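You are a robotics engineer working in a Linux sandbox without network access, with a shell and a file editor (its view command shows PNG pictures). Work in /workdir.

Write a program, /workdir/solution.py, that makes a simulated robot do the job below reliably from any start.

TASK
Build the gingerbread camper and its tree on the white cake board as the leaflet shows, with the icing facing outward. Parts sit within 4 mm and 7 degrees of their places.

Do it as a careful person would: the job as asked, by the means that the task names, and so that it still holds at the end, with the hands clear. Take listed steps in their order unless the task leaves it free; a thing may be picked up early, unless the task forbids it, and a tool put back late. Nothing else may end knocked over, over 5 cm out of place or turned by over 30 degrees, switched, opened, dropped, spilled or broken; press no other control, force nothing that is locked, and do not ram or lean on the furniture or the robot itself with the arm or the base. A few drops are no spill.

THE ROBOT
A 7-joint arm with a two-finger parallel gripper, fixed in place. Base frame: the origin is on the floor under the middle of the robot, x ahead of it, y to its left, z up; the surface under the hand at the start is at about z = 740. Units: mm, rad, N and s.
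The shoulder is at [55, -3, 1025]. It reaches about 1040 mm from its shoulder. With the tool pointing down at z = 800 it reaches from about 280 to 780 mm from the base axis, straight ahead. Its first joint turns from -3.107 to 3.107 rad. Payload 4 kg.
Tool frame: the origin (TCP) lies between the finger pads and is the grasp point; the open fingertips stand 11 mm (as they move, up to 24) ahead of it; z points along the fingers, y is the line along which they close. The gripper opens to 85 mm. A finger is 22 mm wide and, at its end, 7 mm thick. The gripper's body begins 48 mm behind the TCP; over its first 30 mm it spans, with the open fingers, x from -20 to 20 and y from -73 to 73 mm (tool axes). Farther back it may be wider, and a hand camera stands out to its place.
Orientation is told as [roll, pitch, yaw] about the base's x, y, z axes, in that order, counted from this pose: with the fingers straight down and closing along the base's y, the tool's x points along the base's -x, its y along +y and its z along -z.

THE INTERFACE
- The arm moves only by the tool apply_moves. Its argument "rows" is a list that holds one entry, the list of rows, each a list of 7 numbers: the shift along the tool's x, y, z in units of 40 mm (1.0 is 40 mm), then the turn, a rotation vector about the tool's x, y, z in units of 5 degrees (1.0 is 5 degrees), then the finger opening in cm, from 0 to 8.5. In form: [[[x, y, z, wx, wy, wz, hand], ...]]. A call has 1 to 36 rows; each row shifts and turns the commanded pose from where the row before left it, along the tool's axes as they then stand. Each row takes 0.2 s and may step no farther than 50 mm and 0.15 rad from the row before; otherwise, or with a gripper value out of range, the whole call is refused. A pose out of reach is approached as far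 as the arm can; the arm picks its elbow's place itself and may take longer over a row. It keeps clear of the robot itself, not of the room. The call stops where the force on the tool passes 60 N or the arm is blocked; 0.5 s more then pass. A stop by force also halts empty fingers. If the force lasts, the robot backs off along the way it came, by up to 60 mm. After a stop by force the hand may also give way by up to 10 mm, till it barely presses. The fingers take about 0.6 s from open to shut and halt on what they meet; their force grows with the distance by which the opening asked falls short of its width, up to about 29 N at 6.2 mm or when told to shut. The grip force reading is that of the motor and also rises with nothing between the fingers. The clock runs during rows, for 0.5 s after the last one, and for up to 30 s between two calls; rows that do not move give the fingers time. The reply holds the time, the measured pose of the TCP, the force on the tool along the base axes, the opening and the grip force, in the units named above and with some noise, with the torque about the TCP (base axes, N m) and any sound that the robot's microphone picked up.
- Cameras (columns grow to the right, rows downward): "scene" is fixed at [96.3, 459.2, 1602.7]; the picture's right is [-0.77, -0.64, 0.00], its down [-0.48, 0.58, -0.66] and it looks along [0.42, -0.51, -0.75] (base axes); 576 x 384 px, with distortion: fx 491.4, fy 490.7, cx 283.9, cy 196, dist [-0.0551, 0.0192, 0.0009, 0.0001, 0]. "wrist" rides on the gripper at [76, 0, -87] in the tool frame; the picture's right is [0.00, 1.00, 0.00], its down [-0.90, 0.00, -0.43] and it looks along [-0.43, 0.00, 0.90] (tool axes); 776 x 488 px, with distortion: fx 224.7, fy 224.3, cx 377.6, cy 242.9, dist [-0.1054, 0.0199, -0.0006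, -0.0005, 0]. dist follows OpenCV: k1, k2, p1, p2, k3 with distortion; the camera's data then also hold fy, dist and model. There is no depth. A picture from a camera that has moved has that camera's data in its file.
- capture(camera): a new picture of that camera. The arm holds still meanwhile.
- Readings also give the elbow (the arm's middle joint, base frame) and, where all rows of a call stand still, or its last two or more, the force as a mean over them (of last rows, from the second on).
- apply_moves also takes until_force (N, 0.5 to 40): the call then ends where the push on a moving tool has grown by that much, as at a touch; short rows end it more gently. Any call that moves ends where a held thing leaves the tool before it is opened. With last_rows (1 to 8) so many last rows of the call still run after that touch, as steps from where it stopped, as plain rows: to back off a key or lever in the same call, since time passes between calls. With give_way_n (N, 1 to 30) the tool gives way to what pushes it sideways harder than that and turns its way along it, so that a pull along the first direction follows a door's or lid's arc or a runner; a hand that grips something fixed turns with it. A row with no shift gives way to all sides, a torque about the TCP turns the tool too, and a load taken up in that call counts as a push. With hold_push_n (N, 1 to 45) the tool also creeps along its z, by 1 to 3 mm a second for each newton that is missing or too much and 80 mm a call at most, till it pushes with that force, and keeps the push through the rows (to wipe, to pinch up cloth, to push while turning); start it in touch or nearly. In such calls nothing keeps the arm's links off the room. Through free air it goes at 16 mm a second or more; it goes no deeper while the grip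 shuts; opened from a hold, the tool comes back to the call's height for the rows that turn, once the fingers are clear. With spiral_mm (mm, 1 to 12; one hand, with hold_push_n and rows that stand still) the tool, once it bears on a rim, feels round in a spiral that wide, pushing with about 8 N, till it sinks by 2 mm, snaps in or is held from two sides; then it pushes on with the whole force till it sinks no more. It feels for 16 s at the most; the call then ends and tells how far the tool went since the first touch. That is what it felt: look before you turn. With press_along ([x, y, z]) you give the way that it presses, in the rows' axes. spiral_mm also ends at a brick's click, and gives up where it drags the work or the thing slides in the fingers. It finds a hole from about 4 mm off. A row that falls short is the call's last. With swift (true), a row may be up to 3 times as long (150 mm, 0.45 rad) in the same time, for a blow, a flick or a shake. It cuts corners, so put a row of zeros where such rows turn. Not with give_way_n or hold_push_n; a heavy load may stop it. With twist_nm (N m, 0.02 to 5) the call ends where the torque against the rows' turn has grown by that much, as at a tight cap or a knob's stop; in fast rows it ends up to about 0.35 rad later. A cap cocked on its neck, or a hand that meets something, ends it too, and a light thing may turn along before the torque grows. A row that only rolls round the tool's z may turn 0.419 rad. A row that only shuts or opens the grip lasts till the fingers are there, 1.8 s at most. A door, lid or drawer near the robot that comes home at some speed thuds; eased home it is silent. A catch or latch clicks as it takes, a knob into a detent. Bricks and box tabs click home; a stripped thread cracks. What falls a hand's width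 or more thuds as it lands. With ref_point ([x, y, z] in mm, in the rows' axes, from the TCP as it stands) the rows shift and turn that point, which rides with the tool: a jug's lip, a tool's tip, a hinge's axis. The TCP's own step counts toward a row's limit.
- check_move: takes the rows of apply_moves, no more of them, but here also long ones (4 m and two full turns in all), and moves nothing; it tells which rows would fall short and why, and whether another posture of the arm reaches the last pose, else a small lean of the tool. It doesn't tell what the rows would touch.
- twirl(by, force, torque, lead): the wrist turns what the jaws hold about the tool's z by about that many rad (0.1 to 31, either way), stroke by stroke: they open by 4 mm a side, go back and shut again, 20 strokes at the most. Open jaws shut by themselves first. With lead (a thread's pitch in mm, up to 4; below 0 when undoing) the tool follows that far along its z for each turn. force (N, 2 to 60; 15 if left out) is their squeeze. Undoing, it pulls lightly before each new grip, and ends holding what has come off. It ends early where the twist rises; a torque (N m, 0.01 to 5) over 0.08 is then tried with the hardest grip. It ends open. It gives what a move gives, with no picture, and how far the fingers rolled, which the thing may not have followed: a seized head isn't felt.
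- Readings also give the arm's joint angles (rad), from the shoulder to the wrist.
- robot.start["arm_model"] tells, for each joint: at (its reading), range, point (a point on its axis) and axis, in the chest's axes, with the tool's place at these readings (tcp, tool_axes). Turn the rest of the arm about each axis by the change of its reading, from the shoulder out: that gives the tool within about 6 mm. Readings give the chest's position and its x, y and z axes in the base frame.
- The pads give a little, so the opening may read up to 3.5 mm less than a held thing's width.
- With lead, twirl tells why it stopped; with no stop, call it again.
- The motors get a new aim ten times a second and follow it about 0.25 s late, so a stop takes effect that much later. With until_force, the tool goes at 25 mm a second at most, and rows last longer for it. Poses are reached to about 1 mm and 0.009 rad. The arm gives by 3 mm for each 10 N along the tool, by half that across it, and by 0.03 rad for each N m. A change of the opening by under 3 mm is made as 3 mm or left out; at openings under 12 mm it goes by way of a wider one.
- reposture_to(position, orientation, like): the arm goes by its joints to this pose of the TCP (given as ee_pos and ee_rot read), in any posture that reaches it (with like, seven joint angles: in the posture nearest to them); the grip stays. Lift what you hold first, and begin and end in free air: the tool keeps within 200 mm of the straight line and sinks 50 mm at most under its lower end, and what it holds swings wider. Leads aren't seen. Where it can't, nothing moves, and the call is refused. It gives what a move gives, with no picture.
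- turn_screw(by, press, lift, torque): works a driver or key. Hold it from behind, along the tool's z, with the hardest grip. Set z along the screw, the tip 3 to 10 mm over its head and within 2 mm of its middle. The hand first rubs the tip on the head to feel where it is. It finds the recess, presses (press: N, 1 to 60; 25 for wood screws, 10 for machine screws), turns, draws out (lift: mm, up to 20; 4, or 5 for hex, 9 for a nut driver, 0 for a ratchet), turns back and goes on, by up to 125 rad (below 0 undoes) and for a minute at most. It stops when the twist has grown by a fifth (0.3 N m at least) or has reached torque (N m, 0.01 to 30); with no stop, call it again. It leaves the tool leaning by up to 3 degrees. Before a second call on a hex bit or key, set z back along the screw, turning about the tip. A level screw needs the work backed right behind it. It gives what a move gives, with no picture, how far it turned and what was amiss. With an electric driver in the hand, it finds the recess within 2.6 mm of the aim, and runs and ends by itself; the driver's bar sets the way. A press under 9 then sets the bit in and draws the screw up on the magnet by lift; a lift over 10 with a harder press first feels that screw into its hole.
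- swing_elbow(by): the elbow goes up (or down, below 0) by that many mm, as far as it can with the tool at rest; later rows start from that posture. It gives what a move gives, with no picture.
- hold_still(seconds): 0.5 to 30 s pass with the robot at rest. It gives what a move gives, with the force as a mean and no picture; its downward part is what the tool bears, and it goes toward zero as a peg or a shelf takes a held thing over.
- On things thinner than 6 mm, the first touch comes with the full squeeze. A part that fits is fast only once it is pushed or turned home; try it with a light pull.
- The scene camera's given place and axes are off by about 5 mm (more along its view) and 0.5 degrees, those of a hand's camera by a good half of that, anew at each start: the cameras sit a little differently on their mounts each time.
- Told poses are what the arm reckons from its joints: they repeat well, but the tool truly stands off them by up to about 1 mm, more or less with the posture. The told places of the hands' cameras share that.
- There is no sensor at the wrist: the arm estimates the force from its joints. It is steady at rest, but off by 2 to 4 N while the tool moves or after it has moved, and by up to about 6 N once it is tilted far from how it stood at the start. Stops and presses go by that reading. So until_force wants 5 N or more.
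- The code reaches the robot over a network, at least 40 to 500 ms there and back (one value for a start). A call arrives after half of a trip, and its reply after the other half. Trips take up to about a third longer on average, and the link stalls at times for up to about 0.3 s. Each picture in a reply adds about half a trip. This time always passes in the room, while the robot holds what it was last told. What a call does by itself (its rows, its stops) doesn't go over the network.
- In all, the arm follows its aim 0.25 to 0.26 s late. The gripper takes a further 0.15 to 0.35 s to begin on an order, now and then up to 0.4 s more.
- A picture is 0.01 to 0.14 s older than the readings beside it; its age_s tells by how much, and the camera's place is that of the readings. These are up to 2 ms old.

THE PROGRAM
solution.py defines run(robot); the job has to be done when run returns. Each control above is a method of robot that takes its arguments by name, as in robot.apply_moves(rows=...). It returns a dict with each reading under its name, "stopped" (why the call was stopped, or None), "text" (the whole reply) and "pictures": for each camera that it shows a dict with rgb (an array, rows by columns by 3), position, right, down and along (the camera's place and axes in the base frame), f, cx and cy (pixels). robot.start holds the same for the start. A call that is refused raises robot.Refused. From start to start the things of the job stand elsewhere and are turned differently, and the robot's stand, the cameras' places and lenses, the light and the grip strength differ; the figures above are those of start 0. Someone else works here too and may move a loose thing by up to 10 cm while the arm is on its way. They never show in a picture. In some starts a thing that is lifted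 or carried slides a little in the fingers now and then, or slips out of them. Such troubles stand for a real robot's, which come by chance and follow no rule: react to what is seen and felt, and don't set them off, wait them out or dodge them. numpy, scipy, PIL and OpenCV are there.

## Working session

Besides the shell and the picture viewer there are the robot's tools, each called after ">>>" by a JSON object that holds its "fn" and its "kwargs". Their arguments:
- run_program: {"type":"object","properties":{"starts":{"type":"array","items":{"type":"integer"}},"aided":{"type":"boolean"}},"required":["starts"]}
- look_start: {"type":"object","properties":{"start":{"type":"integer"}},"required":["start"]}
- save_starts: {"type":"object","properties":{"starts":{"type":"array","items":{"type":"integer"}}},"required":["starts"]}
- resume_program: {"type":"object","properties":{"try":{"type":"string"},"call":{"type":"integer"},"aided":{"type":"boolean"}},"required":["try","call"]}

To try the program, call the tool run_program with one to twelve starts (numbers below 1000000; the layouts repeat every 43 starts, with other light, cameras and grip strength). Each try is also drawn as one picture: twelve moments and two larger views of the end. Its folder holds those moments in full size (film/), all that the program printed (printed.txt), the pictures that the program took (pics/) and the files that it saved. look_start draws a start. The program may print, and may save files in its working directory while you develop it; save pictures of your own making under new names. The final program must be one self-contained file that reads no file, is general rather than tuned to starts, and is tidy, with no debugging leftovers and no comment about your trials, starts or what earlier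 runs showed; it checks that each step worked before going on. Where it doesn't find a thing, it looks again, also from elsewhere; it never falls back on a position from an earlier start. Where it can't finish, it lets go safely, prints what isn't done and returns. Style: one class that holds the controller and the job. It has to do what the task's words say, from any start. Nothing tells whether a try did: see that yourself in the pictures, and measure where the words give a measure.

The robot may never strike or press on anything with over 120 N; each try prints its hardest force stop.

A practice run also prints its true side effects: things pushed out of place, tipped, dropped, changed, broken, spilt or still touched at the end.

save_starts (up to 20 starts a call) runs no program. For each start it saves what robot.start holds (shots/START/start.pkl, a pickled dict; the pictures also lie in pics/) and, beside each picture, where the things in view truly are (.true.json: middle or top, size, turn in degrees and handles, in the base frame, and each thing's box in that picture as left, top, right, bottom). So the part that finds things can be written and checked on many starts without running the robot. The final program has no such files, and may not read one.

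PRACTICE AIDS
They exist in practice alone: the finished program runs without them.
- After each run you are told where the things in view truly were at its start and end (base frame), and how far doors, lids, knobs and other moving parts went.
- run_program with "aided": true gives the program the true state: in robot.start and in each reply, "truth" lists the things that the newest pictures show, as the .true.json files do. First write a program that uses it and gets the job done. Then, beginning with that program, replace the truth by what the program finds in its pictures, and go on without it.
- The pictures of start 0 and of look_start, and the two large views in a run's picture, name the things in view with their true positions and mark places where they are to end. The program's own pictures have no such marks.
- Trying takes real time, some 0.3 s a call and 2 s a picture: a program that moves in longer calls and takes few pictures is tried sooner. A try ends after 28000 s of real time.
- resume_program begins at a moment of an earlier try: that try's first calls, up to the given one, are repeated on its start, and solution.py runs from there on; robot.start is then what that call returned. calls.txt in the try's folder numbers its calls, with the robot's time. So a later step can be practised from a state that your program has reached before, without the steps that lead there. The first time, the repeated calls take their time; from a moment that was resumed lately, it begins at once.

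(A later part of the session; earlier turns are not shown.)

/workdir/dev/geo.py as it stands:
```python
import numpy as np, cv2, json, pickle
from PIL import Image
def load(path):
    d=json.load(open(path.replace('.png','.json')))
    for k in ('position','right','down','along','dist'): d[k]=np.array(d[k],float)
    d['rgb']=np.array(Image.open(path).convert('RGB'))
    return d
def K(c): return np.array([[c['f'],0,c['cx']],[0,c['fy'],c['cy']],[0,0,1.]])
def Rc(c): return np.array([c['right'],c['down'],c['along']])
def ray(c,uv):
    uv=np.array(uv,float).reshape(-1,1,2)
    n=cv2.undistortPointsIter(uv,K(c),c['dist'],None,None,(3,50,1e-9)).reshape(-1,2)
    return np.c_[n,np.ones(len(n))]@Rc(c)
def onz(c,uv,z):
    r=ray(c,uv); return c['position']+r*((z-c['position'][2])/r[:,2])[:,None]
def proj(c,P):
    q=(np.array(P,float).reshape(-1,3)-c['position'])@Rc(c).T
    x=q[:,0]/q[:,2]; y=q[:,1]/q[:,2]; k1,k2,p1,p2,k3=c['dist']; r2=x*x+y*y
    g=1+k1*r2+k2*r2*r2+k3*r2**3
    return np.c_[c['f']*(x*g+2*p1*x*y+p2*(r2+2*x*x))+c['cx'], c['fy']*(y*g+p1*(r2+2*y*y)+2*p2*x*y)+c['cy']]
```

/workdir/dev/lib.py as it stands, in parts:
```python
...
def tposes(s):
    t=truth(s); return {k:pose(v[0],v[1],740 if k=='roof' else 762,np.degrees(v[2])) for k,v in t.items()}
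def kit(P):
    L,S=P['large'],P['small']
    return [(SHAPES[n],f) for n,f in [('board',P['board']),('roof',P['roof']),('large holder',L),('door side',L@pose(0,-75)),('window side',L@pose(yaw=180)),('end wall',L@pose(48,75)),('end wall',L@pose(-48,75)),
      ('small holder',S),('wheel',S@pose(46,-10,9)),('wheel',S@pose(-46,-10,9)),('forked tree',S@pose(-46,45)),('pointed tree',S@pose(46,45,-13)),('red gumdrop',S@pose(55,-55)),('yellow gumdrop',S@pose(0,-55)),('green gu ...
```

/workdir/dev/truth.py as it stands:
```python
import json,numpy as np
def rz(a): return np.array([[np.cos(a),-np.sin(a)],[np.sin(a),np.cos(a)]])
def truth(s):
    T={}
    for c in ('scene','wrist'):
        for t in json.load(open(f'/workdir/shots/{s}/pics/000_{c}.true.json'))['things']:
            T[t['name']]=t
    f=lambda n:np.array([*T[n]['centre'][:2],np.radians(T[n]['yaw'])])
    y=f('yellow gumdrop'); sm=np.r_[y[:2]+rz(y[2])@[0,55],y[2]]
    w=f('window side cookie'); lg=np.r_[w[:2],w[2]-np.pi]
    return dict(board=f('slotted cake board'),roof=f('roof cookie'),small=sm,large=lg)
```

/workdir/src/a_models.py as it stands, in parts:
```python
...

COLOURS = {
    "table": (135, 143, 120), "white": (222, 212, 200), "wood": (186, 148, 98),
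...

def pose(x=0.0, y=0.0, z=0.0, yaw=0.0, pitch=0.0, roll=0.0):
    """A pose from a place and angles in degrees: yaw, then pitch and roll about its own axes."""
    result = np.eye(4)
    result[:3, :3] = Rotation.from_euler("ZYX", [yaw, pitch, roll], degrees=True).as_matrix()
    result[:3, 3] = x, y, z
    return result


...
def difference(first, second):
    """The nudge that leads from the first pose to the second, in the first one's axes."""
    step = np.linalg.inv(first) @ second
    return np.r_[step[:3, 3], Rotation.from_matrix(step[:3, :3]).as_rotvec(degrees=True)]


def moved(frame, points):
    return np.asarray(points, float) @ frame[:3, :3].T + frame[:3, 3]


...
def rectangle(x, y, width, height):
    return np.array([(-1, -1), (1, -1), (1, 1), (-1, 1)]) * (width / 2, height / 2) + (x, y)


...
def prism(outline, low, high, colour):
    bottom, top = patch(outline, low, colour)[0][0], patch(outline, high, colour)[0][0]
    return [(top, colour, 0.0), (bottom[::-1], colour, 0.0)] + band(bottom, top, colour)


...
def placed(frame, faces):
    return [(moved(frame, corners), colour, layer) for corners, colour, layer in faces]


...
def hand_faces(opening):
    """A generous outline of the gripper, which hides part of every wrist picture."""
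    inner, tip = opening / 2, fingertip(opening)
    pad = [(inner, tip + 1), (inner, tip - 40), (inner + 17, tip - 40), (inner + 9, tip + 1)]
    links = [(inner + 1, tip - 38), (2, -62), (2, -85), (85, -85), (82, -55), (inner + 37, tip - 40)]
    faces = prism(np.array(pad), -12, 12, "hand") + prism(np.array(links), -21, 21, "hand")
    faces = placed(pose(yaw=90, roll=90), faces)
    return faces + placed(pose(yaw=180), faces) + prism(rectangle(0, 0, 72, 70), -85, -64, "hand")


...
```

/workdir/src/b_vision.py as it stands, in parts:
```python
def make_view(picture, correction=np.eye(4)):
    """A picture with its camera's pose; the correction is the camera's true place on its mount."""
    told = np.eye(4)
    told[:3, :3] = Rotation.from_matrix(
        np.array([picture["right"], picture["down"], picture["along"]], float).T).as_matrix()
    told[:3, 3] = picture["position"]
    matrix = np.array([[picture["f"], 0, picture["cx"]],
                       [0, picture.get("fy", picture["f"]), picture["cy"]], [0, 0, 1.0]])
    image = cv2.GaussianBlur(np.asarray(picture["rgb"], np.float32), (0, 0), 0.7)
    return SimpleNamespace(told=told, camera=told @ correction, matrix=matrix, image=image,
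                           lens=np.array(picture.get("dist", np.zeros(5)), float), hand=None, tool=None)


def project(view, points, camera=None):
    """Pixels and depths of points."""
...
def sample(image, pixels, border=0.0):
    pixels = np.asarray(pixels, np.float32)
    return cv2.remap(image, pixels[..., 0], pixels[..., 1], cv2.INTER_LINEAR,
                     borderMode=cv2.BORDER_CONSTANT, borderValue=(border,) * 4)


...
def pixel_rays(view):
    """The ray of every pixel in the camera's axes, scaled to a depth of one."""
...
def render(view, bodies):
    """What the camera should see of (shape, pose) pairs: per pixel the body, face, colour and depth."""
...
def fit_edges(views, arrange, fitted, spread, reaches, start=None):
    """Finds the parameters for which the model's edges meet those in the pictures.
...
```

```bash
cd /workdir/src; python3 - <<'E'
import re
s=open('a_models.py').read()
old=s[s.index('COLOURS = {'):s.index('def pose(')]
new='''# For each kind of surface: its colour, and how far log(R/G), log(B/G) and log(brightness) stray.
COLOURS = {
    "table": ((135, 139, 118), (0.06, 0.07, 0.30)),
    "white": ((220, 217, 200), (0.08, 0.08, 0.22)),
    "wood": ((168, 141, 95), (0.06, 0.10, 0.32)),
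    "cookie": ((116, 68, 41), (0.12, 0.14, 0.40)),
    "chocolate": ((58, 45, 36), (0.12, 0.12, 0.38)),
    "slot": ((84, 79, 69), (0.09, 0.09, 0.38)),
    "red": ((165, 52, 42), (0.28, 0.16, 0.38)),
    "yellow": ((186, 150, 32), (0.10, 0.40, 0.38)),
    "green": ((54, 122, 50), (0.20, 0.20, 0.38)),
    "fir": ((54, 86, 44), (0.15, 0.15, 0.42)),
    "blue": ((112, 142, 150), (0.13, 0.11, 0.35)),
    "hand": ((34, 33, 30), (0.10, 0.10, 0.40)),
}
COLOUR_INDEX = {name: index for index, name in enumerate(COLOURS)}
PALETTE, PALETTE_SPREAD = np.array(list(COLOURS.values()), np.float32).transpose(1, 0, 2)


'''
s=s.replace(old,new)
s=s.replace('''    links = [(inner + 1, tip - 38), (2, -62), (2, -85), (85, -85), (82, -55), (inner + 37, tip - 40)]
    faces = prism(np.array(pad), -12, 12, "hand") + prism(np.array(links), -21, 21, "hand")
    faces = placed(pose(yaw=90, roll=90), faces)
    return faces + placed(pose(yaw=180), faces) + prism(rectangle(0, 0, 72, 70), -85, -64, "hand")''',
'''    inner_link = [(inner + 1, tip - 38), (5, -80), (25, -80), (inner + 20, tip - 42)]
    outer_link = [(inner + 12, tip - 38), (50, -80), (78, -80), (inner + 36, tip - 42)]
    faces = placed(pose(yaw=90, roll=90), prism(np.array(pad), -12, 12, "hand")
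                   + prism(np.array(inner_link), -20, 20, "hand") + prism(np.array(outer_link), -14, 14, "hand"))
    return faces + placed(pose(yaw=180), faces) + prism(rectangle(0, 0, 70, 80), -85, -66, "hand")''')
open('a_models.py','w').write(s)
E
cat >> b_vision.py <<'E'


def likeness(view):
    """For each kind of surface, a map of how well the pixels' colours suit it, from 0 to 1."""
    def traits(rgb):
        logs = np.log(rgb + 4)
        return np.stack([logs[..., 0] - logs[..., 1], logs[..., 2] - logs[..., 1],
                         np.log(rgb.mean(axis=-1) + 4)], axis=-1)

    if view.likeness is None:
        seen = traits(view.image)
        view.likeness = np.array([1 / (1 + ((((seen - centre) / spread) ** 2).sum(axis=-1) / 7) ** 2)
                                  for centre, spread in zip(traits(PALETTE), PALETTE_SPREAD)])
    return view.likeness


def agreement(view, bodies, chosen):
    """How well the colours suit the chosen bodies where they should show, and over how many pixels."""
    drawn = render(view, bodies)
    rows, columns = np.nonzero(np.isin(drawn.body, chosen)[drawn.label])
    if not len(rows):
        return 0.0, 0
    colours = drawn.colour[drawn.label[rows, columns]]
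    suits = likeness(view)[colours, rows, columns]
    counts = np.bincount(colours)
    return float(np.average(suits, weights=counts[colours] ** -0.5)), len(rows)


def landmarks(bodies):
    """Coloured points on an assembly, whose first body carries the rest, and on the table round it."""
    points, colours = [], []
    for shape, frame in bodies:
        showing = (shape.normals @ frame[:3, :3].T)[shape.faces, 2] > -0.1
        points.append(moved(frame, (shape.points - 1.5 * shape.outwards)[showing]))
        colours.append(shape.colours[shape.faces[showing]])
    points, colours = np.vstack(points), np.concatenate(colours)
    shape, frame = bodies[0]
    ground = moved(frame, shape.corners[:shape.ends[1]])
    rim = ground + 16 * ground * (1, 1, 0) / np.abs(ground[:, :2]).max(axis=0).mean()
    rim[:, 2] = moved(frame, shape.corners)[:, 2].min()
    inner = np.vstack([ground * (scale, scale, 1) for scale in (0.9, 0.7, 0.4)])
    plain = colours != shape.colours[0]
    points = np.vstack([points[plain], inner, rim])
    colours = np.r_[colours[plain], np.full(len(inner), shape.colours[0]), np.zeros(len(rim), int)]
    marks = []
    for colour in np.unique(colours):
        group = points[colours == colour]
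        count = min(len(group), 40 if colour in (0, shape.colours[0]) else 20)
        marks += [(point, colour) for point in np.random.default_rng(0).permutation(group)[:count]]
    return marks


def sweep(view, marks, level, low, high, cell=5.0, keep=5):
    """The likeliest poses of an assembly that stands at this level, somewhere between low and high."""
    margin = int(max(np.linalg.norm(point[:2]) for point, _ in marks) / cell) + 2
    xs, ys = (np.arange(a - margin * cell, b + margin * cell, cell) for a, b in zip(low, high))
    grid = np.stack(np.meshgrid(xs, ys, indexing="ij"), axis=-1)
    hidden = render(view, []).label > 0
    maps = {}
    for point, colour in marks:
        key = (colour, round(point[2] / 8))
        if key not in maps:
            pixels = project(view, np.dstack([grid, np.full(grid.shape[:2], level + 8.0 * key[1])]))[0]
            suits = cv2.dilate(np.where(hidden, np.float32(0.3), likeness(view)[colour]), np.ones((3, 3)))
            maps[key] = sample(suits, pixels, 0.3)
    yaws = np.arange(0, 360, 6)
    width, depth = len(xs) - 2 * margin, len(ys) - 2 * margin
    scores = np.zeros((len(yaws), width, depth), np.float32)
    for score, yaw in zip(scores, yaws):
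        spots = np.round(moved(pose(yaw=yaw), [point for point, _ in marks])[:, :2] / cell).astype(int) + margin
        for (point, colour), (i, j) in zip(marks, spots):
            score += maps[colour, round(point[2] / 8)][i:i + width, j:j + depth]
    found = []
    for _ in range(keep):
        k, i, j = np.unravel_index(scores.argmax(), scores.shape)
        found.append(pose(xs[i + margin], ys[j + margin], level, yaws[k]))
        scores[np.arange(k - 5, k + 6) % len(yaws), max(i - 10, 0):i + 11, max(j - 10, 0):j + 11] = 0
    return found
E
sed -i 's/hand=None, tool=None)/hand=None, tool=None,\n                           likeness=None)/' b_vision.py
cd ../dev; cat > t3.py <<'E'
from lib import *
import time
I=np.eye(4); K=kit(dict(board=I,roof=I,large=I,small=I))
G={'board':[0],'roof':[1],'large':[2,3,4,5,6],'small':list(range(7,15))}
for s in range(20):
    d=pickle.load(open(f'/workdir/shots/{s}/start.pkl','rb')); v=make_view(d['pictures']['scene']); P=tposes(s); out=[]; t=time.time()
    for k,ids in G.items():
        B=[K[i] for i in ids]; c=sweep(v,landmarks(B),P[k][2,3],(-250,-1000),(950,550)); R=[]
        for f in c:
            def arr(p,view): return view.told,[(sh,f@pose(p[0],p[1],0,p[2])@q) for sh,q in B]
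            r=fit_edges([v],arr,range(len(B)),[20,20,10],[5,3,2]); a=agreement(v,arr(r.values,v)[1],range(len(B)))[0]
            R.append((r.share*a,r.share,a,difference(P[k],arr(r.values,v)[1][0][1])))
        o=np.argsort([-r[0] for r in R]); b=R[o[0]]
        wrong=max([r[0] for r in R if np.hypot(*r[3][:2])>40 or abs(r[3][5])>15] or [0])
        out.append(f'{k} #{o[0]} {b[1]:.2f}*{b[2]:.2f}={b[0]:.2f}/{wrong:.2f} e{np.hypot(*b[3][:2]):.0f},{b[3][5]:.0f}')
    print(s,' | '.join(out),round(time.time()-t,1))
E
python3 t3.py
```

```text
0 board #0 1.00*0.84=0.84/0.29 e9,1 | roof #0 0.85*0.54=0.46/0.31 e10,1 | large #0 0.81*0.76=0.61/0.16 e5,1 | small #0 0.83*0.74=0.62/0.22 e11,-0 2.0
1 board #0 0.92*0.81=0.74/0.39 e4,-1 | roof #0 0.85*0.65=0.55/0.33 e6,-0 | large #0 0.75*0.73=0.54/0.38 e4,-0 | small #0 0.76*0.82=0.62/0.18 e4,-0 2.0
2 board #0 1.00*0.84=0.84/0.37 e14,1 | roof #0 0.87*0.54=0.47/0.33 e11,1 | large #2 0.30*0.47=0.14/0.14 e591,-168 | small #0 0.79*0.81=0.64/0.14 e10,1 1.9
3 board #0 1.00*0.80=0.80/0.15 e4,-1 | roof #1 0.84*0.51=0.43/0.30 e1,-1 | large #2 0.36*0.44=0.16/0.16 e622,94 | small #0 0.87*0.73=0.63/0.20 e3,-0 1.9
4 board #0 0.95*0.86=0.81/0.35 e9,0 | roof #0 0.85*0.62=0.52/0.36 e6,0 | large #0 0.70*0.69=0.48/0.12 e10,0 | small #0 0.85*0.80=0.68/0.16 e6,1 1.8
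5 board #0 1.00*0.84=0.83/0.37 e11,-0 | roof #0 0.89*0.66=0.58/0.36 e10,-0 | large #1 0.81*0.75=0.60/0.60 e13,-180 | small #0 0.79*0.83=0.66/0.20 e8,-0 2.0
6 board #0 0.93*0.81=0.76/0.24 e9,-1 | roof #0 0.87*0.60=0.53/0.35 e10,-0 | large #0 0.75*0.70=0.53/0.37 e10,0 | small #0 0.78*0.78=0.61/0.13 e7,-0 2.2
7 board #0 0.95*0.79=0.75/0.23 e28,-0 | roof #0 0.84*0.52=0.43/0.31 e23,0 | large #1 0.77*0.68=0.53/0.12 e36,-1 | small #0 0.83*0.75=0.62/0.13 e19,-0 2.4
8 board #0 0.86*0.78=0.67/0.37 e18,0 | roof #0 0.88*0.48=0.42/0.32 e23,-0 | large #2 0.31*0.39=0.12/0.12 e610,88 | small #0 0.84*0.72=0.60/0.22 e19,-0 2.6
9 board #0 0.98*0.80=0.79/0.42 e6,0 | roof #0 0.82*0.54=0.44/0.21 e5,-0 | large #2 0.24*0.44=0.11/0.11 e628,131 | small #0 0.80*0.79=0.63/0.22 e5,-1 2.2
10 board #0 0.89*0.85=0.75/0.22 e9,1 | roof #0 0.92*0.60=0.55/0.38 e8,1 | large #0 0.84*0.69=0.58/0.45 e12,1 | small #0 0.86*0.82=0.71/0.17 e6,1 2.0
11 board #0 0.85*0.80=0.68/0.38 e7,-0 | roof #0 0.81*0.50=0.40/0.31 e8,-1 | large #3 0.87*0.81=0.70/0.36 e3,-0 | small #0 0.87*0.69=0.60/0.16 e8,-0 1.8
12 board #0 1.00*0.81=0.81/0.20 e7,-0 | roof #0 0.86*0.64=0.55/0.35 e5,-0 | large #3 0.42*0.57=0.24/0.24 e28,168 | small #0 0.77*0.82=0.63/0.15 e6,-0 1.9
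13 board #0 1.00*0.82=0.82/0.27 e18,0 | roof #0 0.83*0.61=0.51/0.31 e15,1 | large #0 0.75*0.70=0.53/0.34 e24,0 | small #0 0.77*0.81=0.62/0.14 e15,1 1.8
14 board #0 0.95*0.81=0.77/0.38 e14,1 | roof #0 0.89*0.63=0.56/0.37 e11,1 | large #2 0.81*0.73=0.59/0.10 e19,-0 | small #0 0.78*0.81=0.63/0.15 e11,0 2.0
15 board #0 0.99*0.81=0.79/0.24 e19,-0 | roof #0 0.82*0.56=0.46/0.34 e12,0 | large #4 0.34*0.43=0.15/0.15 e56,-88 | small #0 0.78*0.80=0.62/0.20 e9,-0 2.0
16 board #0 0.65*0.73=0.47/0.14 e7,-0 | roof #0 0.86*0.63=0.55/0.33 e4,-1 | large #2 0.29*0.41=0.12/0.12 e613,9 | small #0 0.77*0.78=0.60/0.15 e3,0 2.6
17 board #0 1.00*0.83=0.83/0.12 e10,0 | roof #0 0.87*0.59=0.51/0.34 e11,-0 | large #0 0.76*0.77=0.59/0.13 e10,0 | small #0 0.82*0.75=0.61/0.19 e9,-1 2.6
18 board #0 1.00*0.81=0.81/0.20 e3,1 | roof #0 0.87*0.67=0.59/0.36 e1,0 | large #4 0.86*0.69=0.60/0.51 e5,1 | small #0 0.77*0.81=0.62/0.17 e2,0 2.1
19 board #0 1.00*0.82=0.82/0.27 e13,0 | roof #0 0.82*0.58=0.48/0.20 e11,-0 | large #2 0.29*0.31=0.09/0.09 e505,-27 | small #0 0.82*0.81=0.66/0.11 e9,1 2.0
```

```bash
cd /workdir/src; python3 - <<'E'
s=open('b_vision.py').read()
s=s[:s.index('def landmarks(')]+'''def landmarks(eye, bodies, frame):
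    """Points of an assembly and of the table round it that show from the eye, and their colours."""
    sight = frame[:3, 3] - eye
    camera = pose(*eye, np.degrees(np.arctan2(sight[1], sight[0])),
                  np.degrees(np.arctan2(np.hypot(*sight[:2]), sight[2])))
    focal = np.floor(np.linalg.norm(sight) / 100) * 40 + 20
    view = SimpleNamespace(camera=camera, matrix=np.array([[focal, 0, 90], [0, focal, 90], [0, 0, 1]]),
                           lens=np.zeros(5), image=np.zeros((181, 181)), hand=None)
    drawn = render(view, [(shape, frame @ seat) for shape, seat in bodies])
    rays = pixel_rays(view) @ camera[:3, :3].T
    covered = (drawn.label > 0).astype(np.uint8)
    rim = cv2.dilate(covered, np.ones((13, 13))) > cv2.dilate(covered, np.ones((5, 5)))
    depth = np.where(covered, drawn.depth, (TABLE - eye[2]) / np.minimum(rays[..., 2], -0.05))
    used = rim | (covered > 0)
    points, colours = (eye + rays * depth[..., None])[used], drawn.colour[drawn.label][used]
    chosen = []
    for colour in np.unique(colours):
        group = np.flatnonzero(colours == colour)
        chosen.extend(np.random.default_rng(0).permutation(group)[:int(min(len(group) ** 0.6, 35))])
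    return moved(np.linalg.inv(frame), points[chosen]), colours[chosen]


def sweep(view, bodies, level, centre, radius, cell=5.0):
    """The likeliest poses, with their scores, of an assembly that stands at this level near the centre."""
    margin, size = int(260 / cell), int(2 * radius / cell) + 1
    ticks = (np.arange(size + 2 * margin) - margin) * cell - radius
    grid = np.stack(np.meshgrid(ticks, ticks, indexing="ij"), axis=-1) + centre[:2]
    hidden = render(view, []).label > 0
    suits = [cv2.dilate(np.where(hidden, np.float32(0.3), layer), np.ones((2, 2))) for layer in likeness(view)]
    yaws = np.arange(0, 360, 6)
    scores = np.zeros((len(yaws), size, size), np.float32)
    pixels, maps = {}, {}
    for score, yaw in zip(scores, yaws):
        if yaw % 18 == 0:
            points, colours = landmarks(view.camera[:3, 3], bodies, pose(*centre[:2], level, yaw + 6))
        spots = np.clip(np.round(moved(pose(yaw=yaw), points)[:, :2] / cell).astype(int) + margin, 0, 2 * margin)
        for (i, j), height, colour in zip(spots, np.round(points[:, 2] / 7.5) * 7.5, colours):
            if height not in pixels:
                pixels[height] = project(view, np.dstack([grid, np.full(grid.shape[:2], level + height)]))[0]
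            if (height, colour) not in maps:
                maps[height, colour] = sample(suits[colour], pixels[height], 0.3)
            score += maps[height, colour][i:i + size, j:j + size] / len(points)
    found = []
    for _ in range(4):
        k, i, j = np.unravel_index(scores.argmax(), scores.shape)
        found.append((scores[k, i, j], pose(*grid[i + margin, j + margin], level, yaws[k])))
        scores[np.arange(k - 5, k + 6) % len(yaws), max(i - 10, 0):i + 11, max(j - 10, 0):j + 11] = 0
    return found
'''
open('b_vision.py','w').write(s)
E
cd ../dev; python3 - <<'E'
s=open('t3.py').read()
s=s.replace("c=sweep(v,landmarks(B),P[k][2,3],(-250,-1000),(950,550))","c=[f for _,f in sorted([q for x in (100,600) for y in (-750,-250,250) for q in sweep(v,B,P[k][2,3],np.array([x,y]),260)],key=lambda q:-q[0])[:5]]")
open('t3.py','w').write(s)
E
python3 t3.py
```

```text
0 board #0 1.00*0.84=0.84/0.25 e9,1 | roof #1 0.87*0.54=0.47/0.24 e10,1 | large #0 0.81*0.76=0.61/0.28 e5,1 | small #0 0.84*0.75=0.63/0.15 e11,-0 6.8
1 board #0 0.92*0.81=0.74/0.08 e4,-1 | roof #0 0.87*0.65=0.56/0.34 e6,0 | large #0 0.76*0.73=0.55/0.37 e4,-0 | small #0 0.76*0.82=0.62/0.21 e4,-0 6.2
2 board #0 1.00*0.84=0.84/0.19 e14,1 | roof #1 0.31*0.50=0.15/0.15 e418,-114 | large #0 0.68*0.59=0.40/0.40 e17,1 | small #0 0.79*0.81=0.64/0.20 e10,1 6.4
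3 board #1 1.00*0.80=0.80/0.09 e4,-1 | roof #0 0.85*0.51=0.44/0.18 e0,-1 | large #0 0.76*0.72=0.55/0.09 e6,-1 | small #0 0.87*0.73=0.63/0.19 e3,-0 6.1
4 board #0 0.95*0.86=0.81/0.14 e9,0 | roof #0 0.85*0.61=0.52/0.36 e6,1 | large #0 0.70*0.69=0.48/0.12 e10,0 | small #0 0.85*0.80=0.68/0.26 e6,1 6.8
5 board #0 1.00*0.84=0.84/0.25 e11,-0 | roof #0 0.89*0.65=0.58/0.37 e9,-0 | large #0 0.87*0.77=0.68/0.59 e13,0 | small #0 0.79*0.83=0.66/0.20 e8,-0 6.5
6 board #0 0.93*0.81=0.76/0.22 e9,-1 | roof #0 0.87*0.60=0.53/0.19 e10,-0 | large #0 0.75*0.70=0.52/0.37 e10,0 | small #0 0.79*0.78=0.61/0.14 e7,-0 6.6
7 board #0 0.95*0.79=0.75/0.50 e28,-0 | roof #0 0.83*0.52=0.43/0.23 e23,0 | large #0 0.76*0.68=0.52/0.32 e36,-1 | small #0 0.84*0.75=0.63/0.20 e19,-0 6.4
8 board #0 0.86*0.78=0.67/0.17 e18,0 | roof #3 0.72*0.43=0.31/0.31 e23,-180 | large #0 0.77*0.74=0.57/0.09 e17,-0 | small #0 0.83*0.72=0.60/0.19 e19,-0 6.0
9 board #0 0.98*0.80=0.79/0.14 e6,0 | roof #0 0.80*0.54=0.43/0.30 e5,-1 | large #0 0.77*0.71=0.55/0.13 e5,-1 | small #0 0.80*0.79=0.63/0.22 e5,-1 5.9
10 board #0 0.89*0.85=0.75/0.30 e9,1 | roof #0 0.92*0.60=0.55/0.18 e8,1 | large #0 0.86*0.69=0.59/0.44 e12,1 | small #0 0.86*0.82=0.71/0.16 e6,1 6.8
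11 board #0 0.84*0.80=0.67/0.17 e7,-0 | roof #2 0.81*0.49=0.40/0.32 e9,-1 | large #0 0.88*0.81=0.71/0.54 e3,-0 | small #0 0.86*0.69=0.59/0.20 e8,0 6.1
12 board #0 1.00*0.82=0.82/0.16 e7,-0 | roof #0 0.88*0.64=0.57/0.36 e5,-0 | large #4 0.67*0.67=0.45/0.35 e11,-1 | small #0 0.77*0.82=0.63/0.19 e6,-0 6.4
13 board #0 1.00*0.82=0.82/0.18 e18,0 | roof #0 0.82*0.60=0.50/0.21 e14,1 | large #0 0.76*0.70=0.53/0.34 e24,0 | small #0 0.76*0.81=0.62/0.22 e15,1 6.0
14 board #0 0.95*0.81=0.77/0.19 e14,1 | roof #0 0.88*0.62=0.55/0.37 e11,0 | large #0 0.84*0.73=0.61/0.14 e19,-0 | small #0 0.78*0.81=0.63/0.25 e11,0 5.8
15 board #0 0.98*0.81=0.79/0.29 e19,-0 | roof #0 0.80*0.56=0.45/0.24 e12,0 | large #0 0.76*0.75=0.57/0.13 e21,1 | small #0 0.78*0.80=0.62/0.20 e9,-0 5.8
16 board #0 0.65*0.73=0.47/0.19 e7,-0 | roof #0 0.86*0.63=0.55/0.34 e4,-1 | large #0 0.59*0.56=0.33/0.10 e16,-1 | small #0 0.80*0.79=0.63/0.14 e3,-0 6.1
17 board #0 1.00*0.83=0.83/0.15 e10,0 | roof #2 0.87*0.59=0.51/0.33 e11,-0 | large #0 0.77*0.77=0.59/0.11 e10,-0 | small #0 0.82*0.75=0.62/0.12 e9,-1 6.3
18 board #0 1.00*0.81=0.81/0.15 e3,1 | roof #0 0.88*0.68=0.60/0.35 e1,0 | large #0 0.85*0.69=0.59/0.51 e5,1 | small #0 0.77*0.81=0.62/0.17 e2,0 5.8
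19 board #0 1.00*0.82=0.81/0.26 e13,0 | roof #3 0.85*0.58=0.49/0.22 e11,-0 | large #0 0.58*0.64=0.37/0.09 e15,-0 | small #0 0.83*0.81=0.67/0.22 e9,1 6.8
```

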